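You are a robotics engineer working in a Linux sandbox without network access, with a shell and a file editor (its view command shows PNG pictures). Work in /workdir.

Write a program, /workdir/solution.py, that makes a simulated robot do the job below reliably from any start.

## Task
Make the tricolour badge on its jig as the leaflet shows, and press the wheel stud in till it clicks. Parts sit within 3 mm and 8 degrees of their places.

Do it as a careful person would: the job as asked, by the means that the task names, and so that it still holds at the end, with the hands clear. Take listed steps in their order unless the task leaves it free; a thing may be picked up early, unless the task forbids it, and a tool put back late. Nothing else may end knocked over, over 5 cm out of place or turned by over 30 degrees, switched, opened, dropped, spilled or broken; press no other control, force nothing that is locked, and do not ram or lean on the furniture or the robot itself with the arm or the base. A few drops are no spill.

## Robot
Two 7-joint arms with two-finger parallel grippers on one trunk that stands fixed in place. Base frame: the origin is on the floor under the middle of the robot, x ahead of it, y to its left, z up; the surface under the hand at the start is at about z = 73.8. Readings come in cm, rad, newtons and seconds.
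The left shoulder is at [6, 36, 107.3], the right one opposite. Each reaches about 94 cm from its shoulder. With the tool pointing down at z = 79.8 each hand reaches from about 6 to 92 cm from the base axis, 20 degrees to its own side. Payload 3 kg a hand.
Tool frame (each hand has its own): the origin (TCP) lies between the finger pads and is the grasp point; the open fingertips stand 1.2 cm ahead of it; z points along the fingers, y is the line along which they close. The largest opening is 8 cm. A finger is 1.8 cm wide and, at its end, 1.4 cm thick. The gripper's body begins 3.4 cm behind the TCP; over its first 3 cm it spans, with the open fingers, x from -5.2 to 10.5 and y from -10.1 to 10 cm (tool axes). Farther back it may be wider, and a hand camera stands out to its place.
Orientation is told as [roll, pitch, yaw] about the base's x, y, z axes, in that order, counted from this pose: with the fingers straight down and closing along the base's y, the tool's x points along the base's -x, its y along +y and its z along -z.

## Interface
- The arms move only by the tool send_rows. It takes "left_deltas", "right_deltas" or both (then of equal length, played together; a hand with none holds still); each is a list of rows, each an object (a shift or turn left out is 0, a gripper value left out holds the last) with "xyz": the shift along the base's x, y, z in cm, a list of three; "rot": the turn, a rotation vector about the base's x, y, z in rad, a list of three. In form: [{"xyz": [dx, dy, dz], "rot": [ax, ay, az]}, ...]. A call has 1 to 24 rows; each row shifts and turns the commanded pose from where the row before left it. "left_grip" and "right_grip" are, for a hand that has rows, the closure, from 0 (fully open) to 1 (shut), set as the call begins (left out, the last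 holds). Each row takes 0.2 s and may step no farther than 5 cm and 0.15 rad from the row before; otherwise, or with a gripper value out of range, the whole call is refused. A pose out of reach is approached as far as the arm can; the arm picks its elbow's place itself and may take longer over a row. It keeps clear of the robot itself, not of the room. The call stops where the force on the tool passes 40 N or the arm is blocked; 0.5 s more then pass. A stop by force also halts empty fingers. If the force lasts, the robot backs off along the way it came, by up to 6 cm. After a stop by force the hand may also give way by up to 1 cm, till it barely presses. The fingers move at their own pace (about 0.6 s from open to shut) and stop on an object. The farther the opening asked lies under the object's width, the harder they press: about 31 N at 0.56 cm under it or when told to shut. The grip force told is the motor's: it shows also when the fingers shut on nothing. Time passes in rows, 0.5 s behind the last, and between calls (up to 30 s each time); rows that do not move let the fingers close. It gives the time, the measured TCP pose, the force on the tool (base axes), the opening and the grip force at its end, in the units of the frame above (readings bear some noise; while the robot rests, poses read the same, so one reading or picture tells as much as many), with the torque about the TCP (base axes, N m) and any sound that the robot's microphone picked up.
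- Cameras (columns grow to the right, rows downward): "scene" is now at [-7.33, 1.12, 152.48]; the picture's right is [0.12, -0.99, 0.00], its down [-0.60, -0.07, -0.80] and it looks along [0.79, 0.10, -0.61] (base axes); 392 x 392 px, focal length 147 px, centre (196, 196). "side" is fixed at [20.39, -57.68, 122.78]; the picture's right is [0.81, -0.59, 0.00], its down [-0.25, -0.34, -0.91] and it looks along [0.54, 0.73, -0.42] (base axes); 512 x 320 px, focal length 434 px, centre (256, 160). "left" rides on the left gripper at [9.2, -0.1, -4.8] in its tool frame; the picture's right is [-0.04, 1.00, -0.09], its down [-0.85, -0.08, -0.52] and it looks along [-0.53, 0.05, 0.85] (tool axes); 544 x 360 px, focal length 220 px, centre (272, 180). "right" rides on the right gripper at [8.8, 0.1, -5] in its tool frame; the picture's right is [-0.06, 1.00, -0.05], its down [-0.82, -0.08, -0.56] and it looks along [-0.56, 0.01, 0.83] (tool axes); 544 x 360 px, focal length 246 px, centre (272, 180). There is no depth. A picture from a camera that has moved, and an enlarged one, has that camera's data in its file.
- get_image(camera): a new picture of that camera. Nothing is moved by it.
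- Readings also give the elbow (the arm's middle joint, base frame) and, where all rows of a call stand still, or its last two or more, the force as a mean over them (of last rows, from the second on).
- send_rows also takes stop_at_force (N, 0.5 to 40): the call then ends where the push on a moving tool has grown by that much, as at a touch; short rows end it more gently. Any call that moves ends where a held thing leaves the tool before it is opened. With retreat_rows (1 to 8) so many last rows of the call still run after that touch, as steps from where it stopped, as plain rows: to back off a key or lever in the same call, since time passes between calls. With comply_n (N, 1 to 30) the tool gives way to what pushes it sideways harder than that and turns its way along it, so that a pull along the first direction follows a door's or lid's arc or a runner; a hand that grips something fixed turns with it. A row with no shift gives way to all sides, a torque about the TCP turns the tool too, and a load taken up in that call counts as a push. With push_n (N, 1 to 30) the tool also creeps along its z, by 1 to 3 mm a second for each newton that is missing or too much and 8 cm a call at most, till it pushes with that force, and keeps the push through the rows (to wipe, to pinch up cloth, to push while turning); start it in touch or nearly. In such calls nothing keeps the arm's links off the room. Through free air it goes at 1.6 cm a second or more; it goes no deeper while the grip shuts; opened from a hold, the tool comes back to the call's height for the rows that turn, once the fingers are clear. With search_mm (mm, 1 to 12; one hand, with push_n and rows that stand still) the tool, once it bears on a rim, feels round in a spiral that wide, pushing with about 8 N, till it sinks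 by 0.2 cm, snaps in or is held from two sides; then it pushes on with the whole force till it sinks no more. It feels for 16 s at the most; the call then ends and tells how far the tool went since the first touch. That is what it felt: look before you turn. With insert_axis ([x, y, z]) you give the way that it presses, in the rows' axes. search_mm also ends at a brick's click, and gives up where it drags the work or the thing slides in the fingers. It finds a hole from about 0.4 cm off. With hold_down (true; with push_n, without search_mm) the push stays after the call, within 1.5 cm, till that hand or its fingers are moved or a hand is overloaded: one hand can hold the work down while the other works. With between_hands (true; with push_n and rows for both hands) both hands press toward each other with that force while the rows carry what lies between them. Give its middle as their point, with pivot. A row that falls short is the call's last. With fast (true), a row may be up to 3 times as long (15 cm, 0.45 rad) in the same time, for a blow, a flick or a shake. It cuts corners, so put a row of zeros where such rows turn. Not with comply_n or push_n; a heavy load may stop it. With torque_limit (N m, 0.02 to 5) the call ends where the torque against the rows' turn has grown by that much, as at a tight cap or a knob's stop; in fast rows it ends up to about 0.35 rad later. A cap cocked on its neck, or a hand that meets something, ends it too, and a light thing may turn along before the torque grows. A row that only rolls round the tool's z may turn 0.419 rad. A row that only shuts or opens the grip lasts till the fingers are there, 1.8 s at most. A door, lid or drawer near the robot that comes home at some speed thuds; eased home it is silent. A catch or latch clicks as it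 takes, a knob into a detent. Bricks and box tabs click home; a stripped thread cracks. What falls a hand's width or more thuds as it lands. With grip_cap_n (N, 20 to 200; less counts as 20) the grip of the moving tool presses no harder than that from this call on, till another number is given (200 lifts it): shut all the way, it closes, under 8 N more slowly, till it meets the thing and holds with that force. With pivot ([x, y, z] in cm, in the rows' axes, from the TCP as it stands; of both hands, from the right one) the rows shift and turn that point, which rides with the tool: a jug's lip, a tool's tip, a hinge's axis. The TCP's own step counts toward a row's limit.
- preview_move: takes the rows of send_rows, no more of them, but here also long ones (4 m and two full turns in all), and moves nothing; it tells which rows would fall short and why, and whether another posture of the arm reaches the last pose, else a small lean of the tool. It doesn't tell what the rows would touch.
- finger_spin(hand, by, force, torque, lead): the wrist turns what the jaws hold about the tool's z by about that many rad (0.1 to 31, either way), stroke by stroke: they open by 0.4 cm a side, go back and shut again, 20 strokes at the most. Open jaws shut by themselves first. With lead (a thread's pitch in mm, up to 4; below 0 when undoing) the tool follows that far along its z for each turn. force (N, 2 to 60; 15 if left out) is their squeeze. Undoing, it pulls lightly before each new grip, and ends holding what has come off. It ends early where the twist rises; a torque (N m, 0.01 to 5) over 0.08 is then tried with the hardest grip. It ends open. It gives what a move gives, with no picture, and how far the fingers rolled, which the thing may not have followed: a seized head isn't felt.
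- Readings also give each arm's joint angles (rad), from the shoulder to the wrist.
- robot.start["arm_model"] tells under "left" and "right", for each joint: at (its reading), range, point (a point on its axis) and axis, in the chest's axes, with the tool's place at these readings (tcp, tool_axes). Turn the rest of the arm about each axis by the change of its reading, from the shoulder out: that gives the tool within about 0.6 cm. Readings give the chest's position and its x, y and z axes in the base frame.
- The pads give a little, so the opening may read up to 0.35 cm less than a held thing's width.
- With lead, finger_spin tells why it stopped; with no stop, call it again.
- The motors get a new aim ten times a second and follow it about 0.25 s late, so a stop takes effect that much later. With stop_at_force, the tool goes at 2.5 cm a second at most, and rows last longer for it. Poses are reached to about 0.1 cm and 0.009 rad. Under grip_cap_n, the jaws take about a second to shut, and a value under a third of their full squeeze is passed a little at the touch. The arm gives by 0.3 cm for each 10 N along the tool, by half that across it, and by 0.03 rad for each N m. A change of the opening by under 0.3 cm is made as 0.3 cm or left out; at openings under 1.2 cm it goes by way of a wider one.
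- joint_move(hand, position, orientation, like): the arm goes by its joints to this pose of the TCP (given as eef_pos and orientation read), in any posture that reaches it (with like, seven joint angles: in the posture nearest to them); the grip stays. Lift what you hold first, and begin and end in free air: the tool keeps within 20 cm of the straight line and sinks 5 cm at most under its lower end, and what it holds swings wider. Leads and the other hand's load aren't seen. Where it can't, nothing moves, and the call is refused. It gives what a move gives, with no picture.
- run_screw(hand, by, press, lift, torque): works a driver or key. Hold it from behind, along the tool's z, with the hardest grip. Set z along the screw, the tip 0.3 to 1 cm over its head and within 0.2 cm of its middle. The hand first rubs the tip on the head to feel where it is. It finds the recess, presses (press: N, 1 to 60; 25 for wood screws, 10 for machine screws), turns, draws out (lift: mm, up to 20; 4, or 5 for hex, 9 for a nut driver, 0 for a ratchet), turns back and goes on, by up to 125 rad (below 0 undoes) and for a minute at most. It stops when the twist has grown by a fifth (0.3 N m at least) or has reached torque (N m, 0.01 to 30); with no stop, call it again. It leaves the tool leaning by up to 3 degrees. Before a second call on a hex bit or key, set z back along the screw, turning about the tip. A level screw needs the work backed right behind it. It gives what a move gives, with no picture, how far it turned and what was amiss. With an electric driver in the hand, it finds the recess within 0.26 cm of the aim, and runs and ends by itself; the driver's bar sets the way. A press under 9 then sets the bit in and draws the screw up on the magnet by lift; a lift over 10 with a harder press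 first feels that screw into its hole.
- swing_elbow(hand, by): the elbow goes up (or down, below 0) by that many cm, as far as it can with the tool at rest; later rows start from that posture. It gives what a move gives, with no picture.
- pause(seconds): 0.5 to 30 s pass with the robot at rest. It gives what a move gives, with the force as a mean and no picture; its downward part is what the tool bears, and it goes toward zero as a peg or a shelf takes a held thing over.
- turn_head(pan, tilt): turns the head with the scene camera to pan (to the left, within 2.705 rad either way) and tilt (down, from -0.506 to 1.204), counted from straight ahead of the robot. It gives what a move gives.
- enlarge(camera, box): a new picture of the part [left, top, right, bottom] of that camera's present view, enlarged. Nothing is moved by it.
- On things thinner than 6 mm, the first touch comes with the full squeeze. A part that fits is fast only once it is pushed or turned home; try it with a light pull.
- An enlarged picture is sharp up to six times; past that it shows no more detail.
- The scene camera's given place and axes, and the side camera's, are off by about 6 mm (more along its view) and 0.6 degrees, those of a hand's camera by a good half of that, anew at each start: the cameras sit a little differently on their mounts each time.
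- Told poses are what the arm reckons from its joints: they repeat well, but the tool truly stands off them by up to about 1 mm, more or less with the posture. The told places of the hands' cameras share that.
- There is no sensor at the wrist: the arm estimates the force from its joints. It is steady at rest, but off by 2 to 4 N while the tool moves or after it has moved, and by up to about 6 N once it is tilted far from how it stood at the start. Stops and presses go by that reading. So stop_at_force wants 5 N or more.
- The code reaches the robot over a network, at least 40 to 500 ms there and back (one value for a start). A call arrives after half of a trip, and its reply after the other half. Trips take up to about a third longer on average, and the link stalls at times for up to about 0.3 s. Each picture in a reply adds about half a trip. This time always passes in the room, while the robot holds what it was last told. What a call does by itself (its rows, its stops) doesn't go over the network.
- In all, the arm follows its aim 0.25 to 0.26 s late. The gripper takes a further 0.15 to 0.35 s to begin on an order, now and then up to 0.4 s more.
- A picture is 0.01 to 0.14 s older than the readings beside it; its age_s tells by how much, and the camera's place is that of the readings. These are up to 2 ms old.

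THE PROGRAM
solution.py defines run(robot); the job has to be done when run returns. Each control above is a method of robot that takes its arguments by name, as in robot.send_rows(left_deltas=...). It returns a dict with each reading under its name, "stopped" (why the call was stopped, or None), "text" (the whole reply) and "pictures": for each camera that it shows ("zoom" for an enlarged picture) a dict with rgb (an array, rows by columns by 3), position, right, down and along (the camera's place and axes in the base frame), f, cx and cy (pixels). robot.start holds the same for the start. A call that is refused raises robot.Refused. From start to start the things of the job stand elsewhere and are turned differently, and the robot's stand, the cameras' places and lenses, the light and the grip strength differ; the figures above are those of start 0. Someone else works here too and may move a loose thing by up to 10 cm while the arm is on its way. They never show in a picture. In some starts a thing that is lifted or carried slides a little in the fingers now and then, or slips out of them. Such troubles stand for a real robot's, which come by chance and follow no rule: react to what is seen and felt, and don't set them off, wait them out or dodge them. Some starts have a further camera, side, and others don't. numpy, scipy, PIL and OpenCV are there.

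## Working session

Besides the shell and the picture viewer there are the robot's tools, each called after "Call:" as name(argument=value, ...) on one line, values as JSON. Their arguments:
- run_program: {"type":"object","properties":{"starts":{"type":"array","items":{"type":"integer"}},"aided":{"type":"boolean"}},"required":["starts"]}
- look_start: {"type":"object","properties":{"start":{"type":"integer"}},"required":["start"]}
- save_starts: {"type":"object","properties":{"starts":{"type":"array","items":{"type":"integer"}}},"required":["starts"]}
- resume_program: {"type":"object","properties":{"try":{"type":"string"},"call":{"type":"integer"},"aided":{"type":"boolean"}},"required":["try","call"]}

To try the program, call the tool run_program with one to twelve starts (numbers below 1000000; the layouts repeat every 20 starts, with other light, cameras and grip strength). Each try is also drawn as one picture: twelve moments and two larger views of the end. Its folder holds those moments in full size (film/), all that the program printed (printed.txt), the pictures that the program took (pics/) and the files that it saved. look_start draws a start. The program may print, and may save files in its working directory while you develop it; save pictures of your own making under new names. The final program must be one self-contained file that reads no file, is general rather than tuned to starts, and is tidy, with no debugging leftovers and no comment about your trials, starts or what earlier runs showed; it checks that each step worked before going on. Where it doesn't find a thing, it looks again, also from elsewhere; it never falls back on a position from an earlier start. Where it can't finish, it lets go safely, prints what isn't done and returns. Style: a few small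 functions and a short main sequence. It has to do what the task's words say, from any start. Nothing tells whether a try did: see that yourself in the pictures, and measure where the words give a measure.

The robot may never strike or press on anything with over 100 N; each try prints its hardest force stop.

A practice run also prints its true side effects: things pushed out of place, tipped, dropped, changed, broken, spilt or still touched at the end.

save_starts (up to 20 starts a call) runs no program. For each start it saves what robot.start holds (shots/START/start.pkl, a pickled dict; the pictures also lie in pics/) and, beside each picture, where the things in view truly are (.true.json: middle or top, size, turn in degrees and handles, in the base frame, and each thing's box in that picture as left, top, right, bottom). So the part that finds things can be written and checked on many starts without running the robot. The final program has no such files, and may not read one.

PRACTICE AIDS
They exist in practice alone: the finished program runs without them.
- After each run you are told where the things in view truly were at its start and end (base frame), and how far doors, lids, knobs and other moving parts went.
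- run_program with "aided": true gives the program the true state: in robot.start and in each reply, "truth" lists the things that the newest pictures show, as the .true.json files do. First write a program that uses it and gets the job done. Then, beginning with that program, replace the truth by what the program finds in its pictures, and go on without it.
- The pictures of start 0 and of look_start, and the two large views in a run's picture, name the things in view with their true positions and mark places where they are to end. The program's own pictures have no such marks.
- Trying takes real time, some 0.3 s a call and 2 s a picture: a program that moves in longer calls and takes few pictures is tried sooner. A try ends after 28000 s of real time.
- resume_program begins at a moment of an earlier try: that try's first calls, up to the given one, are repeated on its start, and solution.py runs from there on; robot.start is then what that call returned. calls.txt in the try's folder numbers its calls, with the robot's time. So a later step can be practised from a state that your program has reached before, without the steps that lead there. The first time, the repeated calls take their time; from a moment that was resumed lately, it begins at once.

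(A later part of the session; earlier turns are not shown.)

```bash
cd /workdir && cat src/f_job.py
```

```text
# ---------------------------------------------------------------- planning

SPARE = 1.0  # by how much the fingers are opened wider than a part, where there is room
ENTRY = 0.85  # how far above its goal a part touches nothing yet
SNAG = 5  # the cost of a grip that may catch on something; such a grip seats nothing
Plan = namedtuple("Plan", "cost arm grip goal")


def snags(relief, tool, width, spare, bite):
    """Whether the fingers, down as far as they get, may catch on something else as they close."""
    depth = min(relief.clearance(tool, hand_points(width + spare)), bite) - 0.03
    return any(relief.clearance(shifted(x, y) @ tool, hand_points(width)) < depth
               for x, y in rectangle(-0.2, 0.2, -0.2, 0.2))


def crowding(relief, part, start, arm, grip):
    """How tight it is round the fingers at a grip, infinite if the arm would meet something, and the spare to use."""
    tool = raised(start @ grip.frame, part.bite + np.clip(-relief.clearance(start, part.shape.vertices), 0, 0.25))
    if relief.clearance(arm.knuckle(tool), KNUCKLE) >= 0:
        for cost, spare, margin in ((0, SPARE, 0.8), (0.5, SPARE, 0.4), (2, 0.6, 0.3), (3.5, 0.55, 0.12)):
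            if relief.clearance(tool, hand_points(grip.width + spare, margin)) >= 0:
                return cost + SNAG * snags(relief, tool, grip.width, spare, part.bite), spare
    return np.inf, SPARE


def plans(bench, relief, part, start, goals, grips, count):
    """The easiest ways, that many at most, to take a part from its start to one of the goals."""
    picks = [(grip.cost + arm.strain(start @ grip.frame) + part.times_tried(start @ grip.frame), arm, grip)
             for grip in grips if part.times_tried(start @ grip.frame) < 4 for arm in bench.arms]
    found = []
    for cost, arm, grip in sorted(picks, key=cost_of):
        if cost >= (found[-1].cost if len(found) == count else np.inf):
            break
        cost += crowding(relief, part, start, arm, grip)[0]
        yaw, places = arm.coordinates(start @ grip.frame)[5], [goal @ grip.frame for goal in goals if cost < np.inf]
        costs = [cost + arm.strain(place) + 0.2 * abs(arm.coordinates(place)[5] - yaw) + 0.6 * part.times_tried(place)
                 for place in places]
        for k in np.argsort(costs):
            if costs[k] < np.inf and relief.clearance(places[k], hand_points(grip.width + 0.3)) > -0.03:
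                found = sorted(found + [Plan(costs[k], arm, grip, goals[k])], key=cost_of)[:count]
                break
    return found


def cost_of(option):
    return option[0]


def seating_plans(bench, relief, part, start, count):
    grips, seats = [grip for grip in part.grips if grip.fine], bench.free_seats(part)
    found = [plan._replace(cost=plan.cost + 0.7 * rank) for rank, release in enumerate(part.releases)
             for plan in plans(bench, relief, part, start, [seat @ release for seat in seats], grips, count)]
    return sorted(found, key=cost_of)[:count]


def resting_places(bench, relief, part, attitude):
    """Poses in that attitude, turned every way, just above a bare place."""
    spot, lying = free_spot(bench, relief), attitude @ pose(-part.shape.middle)
    lift = 0.1 + part.bite - apply(lying, part.shape.vertices)[:, 2].min()
    return [spot @ turn @ raised(lying, lift) for turn in headings(30)]


def detour_plans(bench, relief, part):
    """Ways to lay the part down where it can be taken afresh and brought to its seat."""
    rests = resting_places(bench, relief, part, part.attitudes[0])
    onward = [(plan.cost, rest) for rest in rests for plan in seating_plans(bench, relief, part, rest, 1)]
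    if not onward:
        raise Setback("no hand can get at its seat")
    rests = [rest for _, rest in sorted(onward, key=cost_of)]
    for goals in (rests[:4], rests[4:]):
        yield from plans(bench, relief, part, part.pose, goals, part.grips, 10)


def overturning_plans(bench, relief, part):
    """Ways to let a part that lies on its face go from a level hand, tipped well past its edge."""
    spot = raised(free_spot(bench, relief), 6.2)
    tools = [spot @ turn @ DOWN @ turned(y=90 * DEG) for turn in headings(30)]
    options = [plans(bench, relief, part, part.pose, [tool @ inverse(grip.frame) for tool in tools], [grip], 1)
               for grip in part.back_grips if (tools[0] @ inverse(grip.frame))[2, 2] > 0.3]
    yield from sorted(itertools.chain(*options), key=lambda plan: plan.cost - 12 * plan.goal[2, 2])[:20]


def clearing_plans(bench, relief, part):
    """Ways to bring the part into the open as it lies."""
    rests = resting_places(bench, relief, part, pose(-part.pose[:3, 3]) @ part.pose)
    yield from plans(bench, relief, part, part.pose, rests, part.grips + part.back_grips, 10)


def blocker(bench, part):
    """The loose part, if there is one, that alone keeps the fingers from this one."""
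    for other in [None] + bench.loose_parts():
        if any(clearing_plans(bench, bench.relief(part, other), part)):
            return other
    return None


def first_reachable(bench, part, options):
    for plan in options:
        give_way(bench, plan.arm)
        pick, place = part.pose @ plan.grip.frame, plan.goal @ plan.grip.frame
        if plan.arm.reaches(raised(pick, 7), pick, raised(place, 5), place):
            part.tried += [pick, place]
            return plan
    return None


# ---------------------------------------------------------------- handling


def approach(bench, arm, part, tool, gap):
    """Looks at the part from just above a tool pose. Returns how far it lies from where it was thought to."""
    above, planned = raised(tool, 5), part.pose
    travel(bench, arm, above)
    if distance(arm.tool, above) > 1:
        raise Setback("the arm doesn't get there")
    arm.set_gap(gap)
    if not measure(bench, arm, part, planned, 1.0) or np.hypot(*(part.pose - planned)[:2, 3]) > 1.2:
        raise Setback("it isn't where it was")
    return part.apart(planned, part.pose)


def pick(bench, part, plan):
    """Grips the part, if the plan still suits how it lies."""
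    arm, grip = plan.arm, plan.grip
    surprise = approach(bench, arm, part, part.pose @ grip.frame, grip.width + SPARE)
    tool = part.pose @ grip.frame
    tightness, spare = crowding(bench.relief(part), part, part.pose, arm, grip)
    if grip.cost + arm.strain(tool) + tightness > plan.cost + 2.5 or surprise > (2.0 if grip.fine else 0.5):
        return False
    if spare < SPARE:
        arm.set_gap(grip.width + spare)
    upward = unit(UP - tool[2, 1] * tool[:3, 1])
    arm.move(pose(3 * upward) @ tool, shift=1.5)
    arm.touch(tool)
    if distance(arm.tool, tool) > 0.3 + part.bite:
        raise Setback("the fingers don't get down to it")
    arm.set_gap(0)
    if abs(arm.gap - grip.width) > (0.45 if grip.fine else 0.5 * grip.width):
        raise Setback("the fingers didn't get it")
    arm.load, arm.held = part, inverse(arm.tool) @ part.pose
    arm.move(pose(1.5 * upward) @ arm.tool, shift=0.6)
    return True


def look_at_jig(bench, arm, part):
    """A view of the part and the jig's hub. A bare jig has few marks there, so a free hand takes in its rests too."""
    hub = apply(bench.jig.pose, box(-5.5 if bench.joined or arm.load else -12, 4.5, -4.5, 4.5, 0, 2).reshape(-1, 3))
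    return arm.look(np.r_[hub, apply(part.pose, part.shape.vertices)], 0.5)


def check_jig(bench, arm, view, part):
    """Measures the jig behind the part, and the part's host. A nearly level view goes by the host alone."""
    jig, host, view = bench.jig, part.host, view.behind(standing([part]))
    hole = host and follow(host.shape, host.pose, view, 0.6, host.outlines, slack=NEARLY_LEVEL, lying=False)
    if hole is not None and view.camera[2, 2] > -0.4:
        seen = pose((hole - host.pose)[:3, 3]) @ jig.pose
    else:
        seen = follow(jig.shape, jig.pose, view, 1.0, jig.attitudes, slack=NEARLY_LEVEL, lying=False)
    if seen is None:
        whole = arm.look(apply(jig.pose, jig.shape.vertices), 1, standing([part]))
        seen = follow(jig.shape, jig.pose, whole, 1.0, jig.attitudes, slack=NEARLY_LEVEL, lying=False)
    if not bench.note(jig, seen):
        raise Setback("the jig isn't where it was")
    if host:
        bench.note(host, hole)


def check_back(bench, view):
    """Notes a turn of the back within the play of its slot, as long as enough of it shows."""
    if bench.back in bench.joined and sum(part.pleated for part in bench.joined) < 2:
        view = view.behind(standing(bench.parts, bench.back))
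        frame, score = fit_pose(bench.back.shape, bench.back.pose, view, np.geomspace(0.3, 0.04, 9), SLIDING)
        if score > FOUND and abs(step_between(bench.back.pose, frame)[5]) > 1.7 * DEG:
            bench.note(bench.back, frame)
            bench.set_joined(bench.back, True)


def check_hold(bench, arm):
    """Measures how the load sits in the fingers and, in the same picture, where the jig is."""
    part = arm.load
    part.pose = arm.tool @ arm.held
    view = look_at_jig(bench, arm, part)
    swung = [arm.tool @ turned(y=a * DEG) @ arm.held @ turn for a in range(-40, 41, 4) for turn in headings(4, -8, 9)]
    seen = follow(part.shape, part.pose, view.behind(standing([part.host] if part.host else [])), 1.0,
                  [pose(-frame[:3, 3]) @ frame for frame in swung], lying=False)
    if not bench.note(part, seen):
        raise Setback("it doesn't show in the fingers")
    arm.held = inverse(arm.tool) @ part.pose
    if view.eye[2] > bench.seats(part)[0][2, 3] + 4:
        check_jig(bench, arm, view, part)


def line_up(bench, arm, goal):
    """Brings the load above its goal, which is given in the jig's frame. Returns the tool's pose for that goal."""
    def tool_at(height):
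        return arm.carrying_to(raised(bench.play(arm.load) @ bench.jig.pose @ goal, height))

    for _ in range(5):
        lifted = raised(arm.tool, max(tool_at(ENTRY)[2, 3] - arm.tool[2, 3], 0))
        arm.move(lifted, tool_at(ENTRY + 1.2), tool_at(ENTRY + 0.3), shift=1.0)
        arm.settle(tool_at(ENTRY + 0.3))
        check_hold(bench, arm)
        if arm.load.apart(arm.load.pose, tool_at(ENTRY + 0.3) @ arm.held) < 0.3:
            return tool_at(0)
    raise Setback("it keeps shifting")


def insert(bench, arm, release):
    """Lowers the load onto its pin or into its hole, trying a little beside it if it stays on the rim.

    Once it is in its host, it draws that to the badge's axis.
    """
    part, tool = arm.load, arm.carrying_to(raised(release, arm.load.onward))
    travel(bench, arm, raised(tool, max(2.5, 5.5 + bench.seats(part)[0][2, 3] - (tool @ arm.mount)[2, 3])))
    goal = inverse(bench.jig.pose) @ raised(release, part.onward)
    check_hold(bench, arm)
    for offset in 0.12 * np.array([(0, 0), (-1, 0), (1, 0), (-2, 0), (0, 1), (0, -1), (2, 0)]):
        tool = line_up(bench, arm, pose(offset @ unit((goal @ inverse(arm.held))[:3, :2].T * [1, 1, 0])) @ goal)
        arm.creep(tool, ENTRY)
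        check_hold(bench, arm)
        miss = apply(part.pose - bench.jig.pose @ goal, part.anchor)
        if miss[2] < 0.24 and np.hypot(*miss[:2]) < 0.8:
            if part.host:
                arm.creep(raised(inverse(bench.play(part)) @ tool, -part.onward), part.onward)
            return
    raise Setback("it doesn't go in")


def lay_down(bench, arm, goal):
    travel(bench, arm, raised(arm.carrying_to(goal), 2))
    arm.touch(arm.carrying_to(goal))


def let_go(arm):
    if arm.load:
        arm.load.pose, arm.load = arm.tool @ arm.held, None
    arm.set_gap(arm.gap + 0.6)
    arm.move(raised(arm.tool, 1.2), raised(arm.tool, 5), shift=0.8)


def sighting(bench, part, side):
    """Looks at a part on the jig from one side.

    Returns how well that view tells each direction, the anchor's miss weighted by that, and the turn off the seat.
    """
    viewpoint = bench.jig.pose @ shifted(-4, side, 8.5) @ DOWN
    arm = handier(bench, viewpoint)
    travel(bench, arm, viewpoint)
    view = look_at_jig(bench, arm, part)
    fits = (follow(part.shape, guess, view, 1.0, part.attitudes) for guess in (bench.nearest_seat(part), part.pose))
    if not any(bench.note(part, frame) for frame in fits):
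        raise Setback("it isn't where it was put")
    check_jig(bench, arm, view, part)
    check_back(bench, view)
    seat = bench.nearest_seat(part)
    ray = unit(apply(seat, part.anchor) - view.eye)
    trust = np.eye(3) - 0.98 * np.outer(ray, ray)
    return trust, trust @ apply(part.pose - seat, part.anchor), step_between(seat, part.pose)[3:]


def on_seat(bench, part):
    """Looks from two sides whether the part lies on a seat; the stud may still stand proud of it by its catch."""
    if distance(part.pose, bench.nearest_seat(part)) > 2:
        return False
    trusts, misses, turns = zip(*(sighting(bench, part, side) for side in (-5, 5)))
    miss, turn = np.linalg.solve(sum(trusts), sum(misses)), np.mean(turns, 0)
    swing = np.linalg.norm(np.cross(turn, part.shape.middle - part.anchor))
    if max(np.hypot(*miss[:2]), miss[2], swing) > (0.37 if part is bench.stud else 0.27) or max(abs(turn)) > 7 * DEG:
        return False
    has_play = part.host or any(other.host is part for other in bench.parts)
    settled = pose(part.anchor, turns[1] * UP) @ pose(np.negative(part.anchor))
    part.pose = shifted(*miss[:2] * bool(has_play)) @ bench.nearest_seat(part) @ settled
    return True


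def fingertip_poses(bench, point, leans):
    """Arms and tool poses that set the shut fingertips on a point, the easiest first."""
    options = [(grip.cost + arm.strain(grip.frame), arm, grip.frame) for heading in range(0, 180, 15)
               for grip in pinches(point, heading, 0, leans=leans) for arm in bench.arms]
    return [(arm, tool) for cost, arm, tool in sorted(options, key=cost_of) if cost < np.inf]


def way_out(relief, part, open_place):
    """A short slide where the part has most room, by preference toward the open place."""
    relief, points = relief.pared(0.1), apply(part.pose, part.shape.points)

    def caught(shift):
        return np.sum(relief.under(points + shift) > points[:, 2] + 0.2)

    def room(way):
        return next((k - 0.5 for k in np.arange(0.5, 11, 0.25) if caught(k * way) > grazing), 11)

    grazing, inward = 1.3 * caught(0) + 4, unit(open_place - part.middle())
    best = max(level(arc(1, np.arange(0, 360, 5) * DEG), 0), key=lambda way: room(way) * (2 + way @ inward))
    return best * np.clip(room(best), 0.5, 4)


def dragging_pose(bench, relief, part, slide):
    """An arm and a tool pose with the fingertips on the part, near its middle, and with room for that slide."""
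    own, fingertips = Relief(0, standing([part])), lattice(0.1, (-0.6, 0.6), (-0.6, 0.6), (0, 0))
    points = part.middle() + sorted(np.unique(lattice(0.5, (-4, 4), (-4, 4), (0, 0)), axis=0), key=np.linalg.norm)
    for point in points[own.under(points) > 0]:
        for arm, tool in fingertip_poses(bench, point - UP * own.clearance(pose(point), fingertips), LEANS):
            path = arm.path(tool, slide @ tool, 1, 1)
            if part.times_tried(tool) < 3 and all(relief.clearance(p, hand_points(0)) > -0.1 for p in path):
                give_way(bench, arm)
                if arm.reaches(raised(tool, 7), tool, slide @ tool):
                    part.tried.append(tool)
                    return arm, tool
    raise Setback("no hand can get at it")


def drag(bench, part):
    """Slides a part out of a tight place under the fingertips, once a close look bears out how it lies."""
    relief = bench.relief(part)
    slide = pose(way_out(relief, part, free_spot(bench, relief)[:3, 3]))
    arm, tool = dragging_pose(bench, relief, part, slide)
    if approach(bench, arm, part, tool, 0) < 0.6:
        arm.touch(tool)
        arm.send([{}] * 8, push_n=5)
        arm.send(arm.rows([slide @ arm.tool], 0.5, 0.14), push_n=5, stop_at_force=14)
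        part.pose = pose((arm.tool - tool)[:3, 3]) @ part.pose
        arm.move(raised(arm.tool, 5))
        look_afresh(bench, part)


def lay_aside(bench, part, *planners):
    """Lays a part down elsewhere by the first plan that will do; without one it is slid out."""
    relief = bench.relief(part)
    plan = first_reachable(bench, part, (plan for planner in planners for plan in planner(bench, relief, part)))
    if not plan:
        drag(bench, part)
    elif pick(bench, part, plan):
        lay_down(bench, plan.arm, plan.goal)
        let_go(plan.arm)
        find(bench, part)


def make_room(bench, part):
    """Lays aside what is in the way of a part, or else the part itself."""
    other = blocker(bench, part)
    if other:
        find(bench, other)
        look_closer(bench, other)
    if other and other is blocker(bench, part):
        lay_aside(bench, other, clearing_plans)
    else:
        lay_aside(bench, part, detour_plans, overturning_plans, clearing_plans)


def move_part(bench, part):
    """Takes a part to its seat, if that can be done with one grip, and otherwise makes room for it."""
    relief = bench.relief(part)
    plan = first_reachable(bench, part, [plan for plan in seating_plans(bench, relief, part, part.pose, 10)
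                                         if crowding(relief, part, part.pose, plan.arm, plan.grip)[0] < SNAG])
    if plan and pick(bench, part, plan):
        insert(bench, plan.arm, plan.goal)
        let_go(plan.arm)
    elif not plan and not look_closer(bench, part):
        make_room(bench, part)


def free_hands(bench):
    """Lays down what is still held, and takes the hands off the work."""
    for arm in bench.arms:
        if arm.load:
            arm.set_gap(0)
        if arm.load and arm.gap > 0.2:
            relief = bench.relief(arm.load)
            goal = free_spot(bench, relief) @ DOWN @ arm.held
            lay_down(bench, arm, raised(goal, 0.3 - relief.clearance(goal, arm.load.shape.vertices)))
        if arm.load or arm.tool[2, 3] < bench.table + 12:
            let_go(arm)


def press(bench):
    """Presses the stud with the shut fingertips, harder and harder. Tells whether it clicked."""
    relief = bench.relief(bench.stud)
    arm, tool = max(fingertip_poses(bench, apply(bench.stud.pose, (0, 0, 0.8)), LEANS[:3]),
                    key=lambda option: (relief.clearance(option[1], hand_points(0)) > 0.5, option[1][2, 2] < -0.999))
    travel(bench, arm, raised(tool, 3))
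    arm.set_gap(0)
    arm.move(raised(tool, 0.3), shift=1.0)
    free, heard = arm.push, ""
    for _ in range(20):
        clicked = "snap" in heard or "click" in heard
        if clicked or arm.push - free > 32:
            break
        arm.move(raised(arm.tool, -0.2), shift=0.1)
        heard = arm.reading["text"].partition("heard")[2]
    arm.move(raised(arm.tool, 4), shift=0.6)
    return clicked


def look_afresh(bench, part):
    """Frees the hands, then finds the jig, the boards near the part, and the part."""
    free_hands(bench)
    find(bench, bench.jig)
    bench.set_table(bench.table)
    for board in bench.boards:
        if board.spans(part.pose, margin=12):
            with suppress(Setback):
                find(bench, board)
    find(bench, part)


def install(bench, part):
    """Gets the part onto its seat, and the stud home as well. Tells whether it was there already."""
    lost, blind = part.pose is None, 0
    for attempt in range(30):
        try:
            if lost:
                look_afresh(bench, part)
                lost = False
            if not on_seat(bench, part):
                move_part(bench, part)
            elif part is not bench.stud or press(bench):
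                return attempt == 0
        except Setback as setback:
            print(f"{part.name}: {setback}")
            blind, lost = blind + lost, True
            if blind == 3:
                break
    raise Setback(f"the {part.name} isn't in its place")


def build_layer(bench, layer):
    """Installs parts that lie side by side, going round till each has been seen in place since the last was handled."""
    sound = 0
    for part in 5 * layer:
        bench.set_joined(part, False)
        sound = sound + 1 if install(bench, part) else 1
        bench.set_joined(part, True)
        if sound == len(layer):
            return
    raise Setback(f"the {layer[0].name} and its neighbours don't stay in their places")


def withdraw(bench):
    for _ in range(3):
        with suppress(Setback):
            free_hands(bench)
            give_way(bench)
            return
    print("Not done: the hands aren't back home.")


def run(robot):
    bench = Bench(robot)
    try:
        survey(bench)
        for layer in bench.layers:
            build_layer(bench, layer)
        print("The badge is made and its stud has clicked in.")
    except Setback as setback:
        print(f"Not done: {setback}.")
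    withdraw(bench)
```

```bash
cd /workdir && cat src/d_arm.py src/e_bench.py
```

```text
# ---------------------------------------------------------------- room to move


class Setback(Exception):
    """A step didn't work; it may be tried again."""


class Relief:
    """The height of the table and of what stands on it, from (shape, pose) pairs."""
    CORNER, CELL, SIZE = np.array([15.0, -80.0]), 0.1, np.array([1100, 1600])

    def __init__(self, table, bodies):
        triangles = np.concatenate([apply(frame, shape.triangles) for shape, frame in bodies])
        self.heights = paint(np.full(self.SIZE[::-1], table, np.float32),
                             (triangles[..., :2] - self.CORNER) / self.CELL, triangles[..., 2].max(1))

    def pared(self, margin):
        """The same with that much taken off the sides of everything."""
        relief, cells = copy(self), 1 + 2 * round(margin / self.CELL)
        relief.heights = cv2.erode(self.heights, np.ones((cells, cells)))
        return relief

    def under(self, points):
        columns, rows = np.clip(np.rint((points[:, :2] - self.CORNER) / self.CELL).astype(int), 0, self.SIZE - 1).T
        return self.heights[rows, columns]

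    def clearance(self, frame, points):
        """How far the points, given in that frame, stay above it."""
        points = apply(frame, points)
        return (points[:, 2] - self.under(points)).min()


def lattice(step, *spans):
    """Points on the faces of a box."""
    points = np.stack(np.meshgrid(*(np.linspace(a, b, 2 + int((b - a) / step)) for a, b in spans)), -1).reshape(-1, 3)
    return points[(points[:, :, None] == np.array(spans)).any((1, 2))]


HAND_BODY = np.concatenate([lattice(0.9, *spans) for spans in (
    ((-1.8, 1.8), (-10.3, 10.3), (-5, -3.2)), ((-2.6, 2.6), (-10.5, 10.5), (-7, -5)),
    ((-3.4, 3.4), (-10.5, 10.5), (-10, -7)), ((-5.4, -2.5), (-2.3, 2.3), (-9, -3.6)),
    ((3.4, 8), (-0.8, 0.8), (-9, -6)), ((8, 10.9), (-2.2, 2.2), (-7, -4.1)),
    ((8, 12.8), (-2.2, 2.2), (-9, -6)), ((-5.5, 5.5), (-5.5, 5.5), (-26, -10.5)))])
KNUCKLE = lattice(0.9, (-5.5, 5.5), (-5.5, 5.5), (-5, 0))  # the lower half of the joint at the forearm's end
KNUCKLE_BEHIND, KNUCKLE_BESIDE = 20.7, 8.8  # its place, from the TCP and from the tool's axis


@lru_cache(None)
def hand_points(gap, margin=0.0):
    """Points on the hand in the tool frame, with a margin round the fingers."""
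    pieces = ((0.66, 0, 1.44, (1.1, 1.2)), (0.9, 0, 1.44, (-0.6, 0.9)),
              (1.0, 0.8, 1.9, (-1.6, -1.0)), (1.05, 1.3, 2.55, (-3, -1.9)))
    finger = np.concatenate([lattice(0.25, (-x - margin, x + margin), (y0, y1 + margin), z) for x, y0, y1, z in pieces])
    finger[:, 1] += gap / 2
    return np.concatenate([finger, finger * [1, -1, 1], HAND_BODY])


# ---------------------------------------------------------------- arms


class Arm:
    """One arm with its gripper and its camera. Its load is the part in its fingers, at held in the tool frame."""

    def __init__(self, robot, name):
        self.robot, self.name, self.reading = robot, name, robot.start
        model = robot.start["arm_model"][name]
        self.shoulder = np.add(robot.start["chest position"], model["point"][0])
        self.mid_roll = np.mean(model["range"][6])
        self.home = pose((44, 1.1 * self.shoulder[1], self.shoulder[2])) @ DOWN
        self.lens = robot.get_image(camera=name)["pictures"][name]
        self.mount = inverse(self.tool) @ camera_pose(self.lens)
        self.correction = np.eye(4)
        self.load, self.held = None, None

    @property
    def tool(self):
        turn = Rotation.from_euler("xyz", self.reading[self.name + "_orientation"])
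        return pose(self.reading[self.name + "_eef_pos"], turn.as_rotvec()) @ DOWN

    @property
    def gap(self):
        return self.reading[self.name + "_finger_gap"]

    @property
    def push(self):
        return self.reading[self.name + "_ft_force"][2]

    def carrying_to(self, frame):
        """The tool pose that brings the load to that pose."""
        return frame @ inverse(self.held)

    def easy_yaw(self, frame):
        return np.arctan2(*(frame[:2, 3] - self.shoulder[:2])[::-1]) - self.mid_roll

    def coordinates(self, frame):
        """A tool pose as position, lean and yaw, the yaw counted within the wrist's range."""
        x, y, z = frame[:3, 2]
        lean = unit(np.array([y, -x, 0])) * np.arctan2(np.hypot(x, y), -z)
        upright = turned(*-lean) @ frame @ DOWN
        yaw = self.easy_yaw(frame) + wrap(np.arctan2(upright[1, 0], upright[0, 0]) - self.easy_yaw(frame))
        return np.r_[frame[:3, 3], lean[:2], yaw]

    def knuckle(self, frame):
        """About where the knuckle is at a tool pose, with the forearm pointing steeply down."""
        wrist, axis = apply(frame, -KNUCKLE_BEHIND * UP), frame[:3, 2]
        ahead = unit((wrist - self.shoulder) * [1, 1, 0])
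        hinge = unit(np.cross(ahead - 2 * UP, axis))
        return pose(wrist + KNUCKLE_BESIDE * np.cross(hinge, axis) * np.sign(hinge @ np.cross(UP, ahead)))

    def strain(self, frame):
        """How awkward a tool pose is; infinite where it is out of reach."""
        to_wrist = apply(frame, -KNUCKLE_BEHIND * UP) - self.shoulder
        along = to_wrist @ frame[:3, 2]
        stretch = np.hypot(along, np.sqrt(to_wrist @ to_wrist - along ** 2) - KNUCKLE_BESIDE)
        roll = abs(self.coordinates(frame)[5] - self.easy_yaw(frame))
        return max(stretch - 67, 0) / 4 + (roll / 2.7) ** 4 if stretch < 71.3 and roll < 2.8 else np.inf

    def path(self, start, goal, shift, turn):
        """Poses from start to goal, at most shift cm and turn rad apart."""
        a, b = self.coordinates(start), self.coordinates(goal)
        count = 1 + int(max(np.linalg.norm((b - a)[:3]) / shift, (np.linalg.norm((b - a)[3:5]) + abs(b - a)[5]) / turn))
        return [pose(c[:3], (*c[3:5], 0)) @ turned(z=c[5]) @ DOWN for c in np.linspace(a, b, count + 1)]

    def rows(self, goals, shift, turn):
        """Rows through the goals, with a row at rest at each corner."""
        poses = [p for start, goal in zip([self.tool, *goals], goals) for p in self.path(start, goal, shift, turn)]
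        steps = [step_between(a, b) for a, b in zip(poses, poses[1:])]
        return [{"xyz": step[:3].tolist(), "rot": step[3:].tolist()} for step in steps]

    def reaches(self, *goals):
        try:
            reply = self.robot.preview_move(**{self.name + "_deltas": self.rows(goals, 60, 1.4)})
        except self.robot.Refused:
            return False
        return "fall short" not in reply["text"]

    def command(self, control, **arguments):
        """Runs a control that moves the arm, and returns why it was stopped, if it was."""
        try:
            self.reading = control(**arguments)
        except self.robot.Refused as refusal:
            raise Setback(refusal) from None
        return self.reading["stopped"]

    def send(self, rows, **options):
        return self.command(self.robot.send_rows, **{self.name + "_deltas": rows}, **options)

    def move(self, *goals, shift=3.0):
        rows = self.rows(goals, shift, 0.14)
        for first in range(0, len(rows), 24):
            if self.send(rows[first:first + 24]):
                raise Setback(self.reading["stopped"])

    def settle(self, goal):
        """Makes up for what a move has missed."""
        for _ in range(3):
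            if distance(self.tool, goal) > 0.15:
                self.move(goal, shift=0.15)

    def feel(self, goal, shift, force=8):
        """Moves slowly to the goal, or till the tool meets that force; tells whether it got there."""
        return not self.send(self.rows([goal], shift, 0.14)[:24], stop_at_force=force)

    def touch(self, goal, doubt=0.7):
        """Goes to the goal or till it rests on something; the last doubt cm very slowly, since that may be hard."""
        back = unit((self.tool - goal)[:3, 3])
        if self.feel(pose(doubt * back) @ goal, 0.2):
            free = self.push
            for left in np.arange(0, doubt - 0.1, 0.22)[::-1]:
                if self.push - free < 5:
                    self.move(pose(left * back) @ goal, shift=0.07)

    def creep(self, goal, height):
        """Feels its way down to the goal from that height, in stages that each make up for the last one's miss."""
        return all(self.feel(raised(goal, z), 0.12) for z in np.linspace(height, 0, 2 + int(height / 0.3)))

    def park(self, height):
        """Goes home by way of that height, and brings the elbow back upright."""
        self.move(raised(self.tool, max(height - self.tool[2, 3], 0)), self.home, shift=4.5)
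        if abs(self.reading[self.name + "_elbow"][1] - self.shoulder[1]) > 10:
            self.command(self.robot.joint_move, hand=self.name, position=self.home[:3, 3].tolist(),
                         orientation=[0, 0, 0], like=[0, -0.5, 0, 2.6, 0, 1.1, 0])

    def set_gap(self, gap):
        self.send([{}], grip_cap_n=20, **{self.name + "_grip": float(np.clip(1 - gap / 8, 0, 1))})

    def look(self, points, margin, blockers=()):
        """A view enlarged to the points and margin cm round them."""
        whole = View(self.lens, inverse(camera_pose(self.lens)) @ self.tool @ self.mount @ self.correction)
        pixels = np.clip(whole.project(points), 0, whole.size)
        share = (np.ptp(pixels, axis=0) + 2 * margin * whole.scale(points.mean(0))) / whole.size
        size = whole.size * np.clip(share.max(), 1 / 6, 1)
        corner = np.clip((pixels.min(0) + pixels.max(0) - size) / 2, 0, whole.size - size)
        reply = self.robot.enlarge(camera=self.name, box=[int(round(v)) for v in (*corner, *(corner + size))])
        return View(reply["pictures"]["zoom"], self.correction, [(fingers_shape(self.gap), self.tool), *blockers])

    def calibrate(self):
        """Finds where the camera really sits, from how it sees the open fingers."""
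        self.set_gap(8)
        fingers = fingers_shape(self.gap)
        for yaw in (0, 0.5, -0.5):
            self.move(self.home @ turned(z=yaw), shift=4.5)
            view = self.look(apply(self.tool, fingers.vertices[fingers.vertices[:, 2] > -1]), 1.5)
            view.blockers = []
            guesses = [self.tool @ shifted(0.5 * k, 0, -0.3 * k) for k in range(-4, 5)]
            seen, score = max(good_fits(fingers, guesses, view, 1.5, 0.3, UNTURNED), key=score_of)
            if score > CONFIRMED:
                self.correction = inverse(view.camera) @ self.tool @ inverse(seen) @ view.camera
                return
        raise Setback(f"the {self.name} camera doesn't show its fingers")


# ---------------------------------------------------------------- what stands where


def standing(things, *but):
    """(shape, pose) pairs of the things whose pose is known."""
    return [(thing.shape, thing.pose) for thing in things if thing not in but and thing.pose is not None]


class Bench:
    """The two arms, and what is known about the things on the table. Joined parts keep their offset from their seat."""

    def __init__(self, robot):
        self.arms = [Arm(robot, name) for name in ("left", "right")]
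        self.table = 73.8
        facing = headings(3, -90, 90)
        self.jig = Thing("jig", jig_shape(), "walnut", facing)
        self.boards = [Thing("rosette board", rosette_board_shape(), "wood", facing, level=1.5),
                       Thing("tail board", tail_board_shape(), "wood", facing, level=0.9)]
        self.layers = badge_layers(self.jig)
        self.parts = list(itertools.chain(*self.layers))
        self.back, self.stud = self.parts[0], self.parts[-1]
        self.scenery, self.joined = [], {}

    def loose_parts(self):
        return [part for part in self.parts if part not in self.joined]

    def relief(self, *but):
        return Relief(self.table, self.scenery + standing([self.jig, *self.boards, *self.loose_parts()], *but))

    def seats(self, part):
        seats = [part.support.pose @ seat for seat in part.seats]
        if part.rest is None:
            return seats
        x, y, _ = apply(inverse(seats[0]) @ self.jig.pose, part.rest)
        return [seats[0] @ turned(z=np.arctan(y / x))]

    def free_seats(self, part):
        taken = [other.pose for other in self.joined if other.name == part.name]
        return [seat for seat in self.seats(part) if all(part.apart(seat, frame) > 2 for frame in taken)]

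    def nearest_seat(self, part):
        return min(self.free_seats(part), key=lambda seat: part.apart(seat, part.pose))

    def is_taken(self, thing, frame):
        """Whether a look-alike of the thing is known to be at that pose."""
        if thing not in self.parts:
            middle = frame @ pose(thing.shape.middle)
            return any(other.spans(middle) for other in (self.jig, *self.boards) if other is not thing)
        twins = standing([part for part in self.parts if part.name == thing.name], thing)
        return any(thing.apart(frame, twin) < 1 for _, twin in twins)

    def note(self, thing, frame):
        """Keeps a pose that was seen, if any, and tells whether there was one. What lies on the thing moves along."""
        if frame is None or self.is_taken(thing, frame):
            return False
        if thing in self.boards:
            frame[2, 3] = self.table
            for part in self.loose_parts():
                if thing.spans(part.pose):
                    part.pose = frame @ inverse(thing.pose) @ part.pose
        elif thing in self.joined:
            self.joined[thing] = inverse(self.seats(thing)[0]) @ frame
        elif thing is self.stud:
            x, y, _ = (-UP if thing.pose is None or abs(frame[2, 2]) < 0.7 else thing.pose[:3, 0]) @ frame[:3, :3]
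            frame = frame @ turned(z=np.arctan2(y, x))
        thing.pose = frame
        for part, offset in self.joined.items():
            part.pose = self.seats(part)[0] @ offset
        return True

    def set_table(self, height):
        """Keeps the table's height, and sets the jig and the boards on it."""
        self.table = height
        self.note(self.jig, raised(self.jig.pose, height + JIG_HEIGHT - self.jig.pose[2, 3]))
        for _, frame in standing(self.boards):
            frame[2, 3] = height

    def set_joined(self, part, joined):
        """A joined part counts as a piece of the jig. Pleated parts keep some play, so they only cover it."""
        if joined:
            self.joined[part] = inverse(self.seats(part)[0]) @ part.pose
        else:
            self.joined.pop(part, None)
        solids, covers = jig_shape().solids, []
        for piece in self.joined:
            offset = inverse(self.jig.pose) @ piece.pose
            (covers if piece.pleated else solids).extend(apply(offset, solid) for solid in piece.shape.solids)
        self.jig.shape = Shape(solids, covers=covers)

    def play(self, part):
        """The shift from the badge's axis to the hole in the part's host."""
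        return shifted(*(part.host.pose - part.support.pose)[:2, 3]) if part.host else np.eye(4)


def travel(bench, arm, goal):
    """Takes the hand and its load to the goal, over all that stands between."""
    give_way(bench, arm)
    part = arm.load
    relief, points = bench.relief(part), hand_points(round(arm.gap, 1), 1.0)
    if part:
        load = apply(arm.held, part.shape.points[::5])
        points = np.concatenate([points, load + unit(load - load.mean(0)) * [1, 1, 0]])
    start = arm.tool
    needed = max(p[2, 3] - relief.clearance(p, points) for p in arm.path(start, goal, 0.7, 0.06))
    top = max(needed + (1.2 if part else 3.0), min(start[2, 3], goal[2, 3]))
    corners = [raised(end, top - end[2, 3]) for end in (start, goal) if top > end[2, 3] + 0.2]
    arm.move(*corners, goal, shift=2.5 if part else 4.0)


def give_way(bench, busy=None):
    """Parks every arm but the busy one."""
    for arm in bench.arms:
        if arm is not busy and distance(arm.tool, arm.home) > 3:
            arm.park(bench.table + 16)


def handier(bench, goal):
    return min(bench.arms, key=lambda arm: min(arm.strain(goal), 9) + distance(arm.tool, goal) / 30)


def look_out(bench, focus, yaw=0.0):
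    """A wide view of a place on the table, and the arm that takes it."""
    place = pose((*focus[:2], bench.table), (0, 0, yaw))
    goal = place @ shifted(-9, 0, 26) @ DOWN
    arm = min(bench.arms, key=lambda arm: distance(arm.home, goal))
    give_way(bench, arm)
    arm.move(raised(arm.tool, max(bench.table + 16 - arm.tool[2, 3], 0)), goal, shift=4.5)
    return arm, arm.look(apply(place, level(arc(24, np.arange(8) * 45 * DEG), 0)), 0, bench.scenery)


def grounded(bench, part, frame, view):
    """Shifts a fit along the line of sight so that the part rests on what is under it; None for one in mid-air."""
    shape, relief = part.shape, bench.relief(part)
    points, middle = apply(frame, shape.points), apply(frame, shape.middle)
    floor, nearer = relief.under(points), (view.eye - middle) / (view.eye - middle)[2]
    if (points[:, 2] - floor).min() > 2.5:
        return None
    sunk = floor[0] + shape.middle[2] - middle[2]
    flat_bottom = shape.vertices[:, 2].min() > -0.01
    if flat_bottom and frame[2, 2] > ABOUT_LEVEL and np.ptp(floor) < 0.05 and -0.6 < sunk < 1.2:
        return fit_pose(shape, pose(sunk * nearer) @ levelled(shape, frame), view, slack=SLIDING)[0]
    plates = [(Shape(base.solids[:1], 9), place) for base, place in standing([bench.jig, *bench.boards])]
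    ground, lifts = Relief(bench.table, plates).pared(0.4), (pose(k * nearer) for k in np.arange(0, 3, 0.05))
    return next((lift @ frame for lift in lifts if ground.clearance(lift, points) > -0.12), None)


def measure(bench, arm, thing, guess, radius, tumbled=()):
    """Looks closely for a thing within that radius of a guess, and tells whether it is there."""
    view = arm.look(apply(guess, thing.shape.vertices), radius, standing(bench.parts if thing in bench.boards else []))
    frame = follow(thing.shape, guess, view, radius, thing.attitudes, *tumbled, slack=thing.slack)
    if frame is None or not has_its_hue(thing, frame, view):
        return False
    thing.seen_closely = distance(view.camera, frame @ pose(thing.shape.middle)) < 25
    return bench.note(thing, grounded(bench, thing, frame, view) if thing in bench.parts else frame)


def look_closer(bench, part):
    """Measures a part from close by if it has only been seen from afar. Tells whether that brought a new pose."""
    if part.seen_closely:
        return False
    viewpoint = raised(pose(part.middle()), 10) @ DOWN
    arm = handier(bench, viewpoint)
    travel(bench, arm, viewpoint)
    return measure(bench, arm, part, part.pose, 1.5, part.tumbled) and part.seen_closely


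def candidates(bench, wide, thing, least):
    """Rough poses where a wide view is at least that much like the thing."""
    rivals = bench.parts if thing in bench.parts else [bench.jig, *bench.boards]
    return propose(thing, wide, standing(rivals, thing), bench.table, least)


def find(bench, thing):
    """Looks for a thing where it was, then from more and more places."""
    def is_near(guess):
        return guess is not None and np.linalg.norm(apply(guess, thing.shape.middle)[:2] - focus) < 22

    centre = np.array([66.0, 1.0]) if bench.jig.pose is None else bench.jig.middle()[:2]
    places = [] if thing.pose is None else [thing.middle()[:2] + step for step in ((0, 0), (12, 0))]
    places += [centre + step for step in ((0, 0), (0, 20), (0, -20), (-16, 0), (-8, 36), (-8, -36))]
    for yaw, focus in itertools.product((0, 0.6), places):
        arm, wide = look_out(bench, focus, -yaw * np.sign(focus[1]))
        if is_near(thing.pose) and measure(bench, arm, thing, thing.pose, 3, thing.tumbled):
            return
        guesses = itertools.islice(filter(is_near, candidates(bench, wide, thing, FAINT / 3)), 3)
        if any(measure(bench, arm, thing, guess, 1.8, thing.tumbled) for guess in guesses):
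            return
    raise Setback(f"the {thing.name} is nowhere to be seen")


def leaflet_in(wide, bench):
    """The leaning leaflet as an obstacle. Its foot is the line behind the jig where much white begins."""
    places, rgb, sight = from_above(wide, [], bench.table + 0.3)
    white = places[likeness(rgb, "white") * sight > 0.5]

    def band(line, near, far):
        x, y, _ = apply(inverse(line), white).T
        return y[(near < x) & (x < far) & (abs(y) < 40)]

    hub = shifted(*bench.jig.pose[:2, 3], bench.table)
    lines = [hub @ turn @ shifted(x) for turn in headings(1, -20, 21) for x in np.arange(5, 26, MAP_CELL)]
    foot = max(lines, key=lambda line: len(band(line, 0, 1)) - len(band(line, -2, 0)))
    if len(band(foot, 0, 1)) * MAP_CELL ** 2 < 12:
        return []
    slabs = [box(0.53 * z - 0.2, 19.3, -21.5, 21.5, z, z + 0.5) for z in np.arange(0, 26.5, 0.5)]
    return [(Shape(slabs, 9), foot @ shifted(y=np.median(band(foot, 0, 1))))]


def trays_in(wide, bench):
    """Large blue patches as obstacles."""
    places, rgb, sight = from_above(wide, [], bench.table)
    blue = (likeness(rgb, "teal") * sight > 0.5).astype(np.uint8)
    patches = cv2.findContours(blue, cv2.RETR_EXTERNAL, cv2.CHAIN_APPROX_SIMPLE)[0]
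    hulls = [cv2.convexHull(patch)[:, 0] for patch in patches if cv2.contourArea(patch) * MAP_CELL ** 2 > 50]
    return [(Shape([prism(places[hull[:, 1], hull[:, 0], :2], 0, 7.5)], 9), shifted(z=bench.table)) for hull in hulls]


def free_spot(bench, relief):
    """A bare place on the table in front of the jig."""
    ground = lattice(0.5, (-7, 7), (-7, 7), (0, 0.1))
    spots = [pose((bench.jig.middle()[0] - x, y, bench.table)) for x in (20, 24) for y in (0, -8, 8, -16, 16, -24, 24)]
    return max(spots, key=lambda spot: min(relief.clearance(spot, ground), -0.1))


def feel_table(bench):
    """Measures the table's height with the fingertips."""
    tool = free_spot(bench, bench.relief()) @ DOWN @ shifted(z=-FINGERTIP)
    arm = handier(bench, tool)
    travel(bench, arm, raised(tool, 3))
    arm.touch(raised(tool, -1), doubt=2)
    tip = arm.tool[2, 3] - FINGERTIP
    if abs(tip - bench.table) < 0.8:
        bench.set_table(tip)
    arm.move(raised(tool, 4))


def survey(bench):
    """Calibrates the cameras, finds the jig and what lies on either side of it, and feels for the table."""
    for arm in bench.arms:
        arm.calibrate()
    find(bench, bench.jig)
    bench.set_table(bench.jig.pose[2, 3] - JIG_HEIGHT)
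    arm, wide = look_out(bench, bench.jig.pose[:2, 3] + [3, 0])
    bench.scenery += leaflet_in(wide, bench)
    for side in (-19, 19):
        arm, wide = look_out(bench, bench.jig.middle() + [0, side, 0])
        bench.scenery += trays_in(wide, bench)
        beyond = Shape([box(-30, 40, *sorted((0.2 * side, -4 * side)), -2, -1.9)], 9)
        wide = wide.behind([(beyond, pose(bench.jig.middle()))])
        for thing in bench.boards + bench.parts:
            for guess in itertools.islice(candidates(bench, wide, thing, 1.1 * FAINT), 3 * (thing.pose is None)):
                if measure(bench, arm, thing, guess, 1.8):
                    break
    for thing in bench.boards + bench.parts:
        if thing.pose is None:
            with suppress(Setback):
                find(bench, thing)
    feel_table(bench)
```

```bash
cd /workdir && ls runs/045_start150 && cat runs/045_start150/printed.txt && wc -l runs/045_start150/calls.txt && grep -n -i -E "heard|stopped|snap|slip|left the" runs/045_start150/calls.txt | cut -c1-250 | head -40; head -5 runs/045_start150/calls.txt | cut -c1-300
```

```text
calls.txt
film
film.png
pics
printed.txt
solution.py
white tail: it isn't where it was
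large rosette: stopped in row 16 (left hand): the held thing left the tool; the commanded pose is now the measured one
large rosette: the fingers didn't get it
The badge is made and its stud has clicked in.
503 runs/045_start150/calls.txt
1 0.2 s get_image
2 0.7 s get_image
3 2.1 s send_rows
4 3.7 s send_rows
5 4.0 s enlarge
```

```bash
cd /workdir && cat runs/045_start119/printed.txt | head -50 && wc -l runs/045_start119/calls.txt && grep -n -i -E "heard|stopped|snap|slip|left the" runs/045_start119/calls.txt | cut -c1-250 | head -40
```

```text
wheel stud: stopped in row 3 (right hand): the force on the tool passed its limit at 40 N (the readings are from after the stop); the commanded pose is now the measured one
wheel stud: stopped in row 3 (right hand): the force on the tool passed its limit at 40 N (the readings are from after the stop); the commanded pose is now the measured one
wheel stud: stopped in row 3 (right hand): the force on the tool passed its limit at 42 N (the readings are from after the stop); the commanded pose is now the measured one
Not done: the wheel stud isn't in its place.
900 runs/045_start119/calls.txt
```

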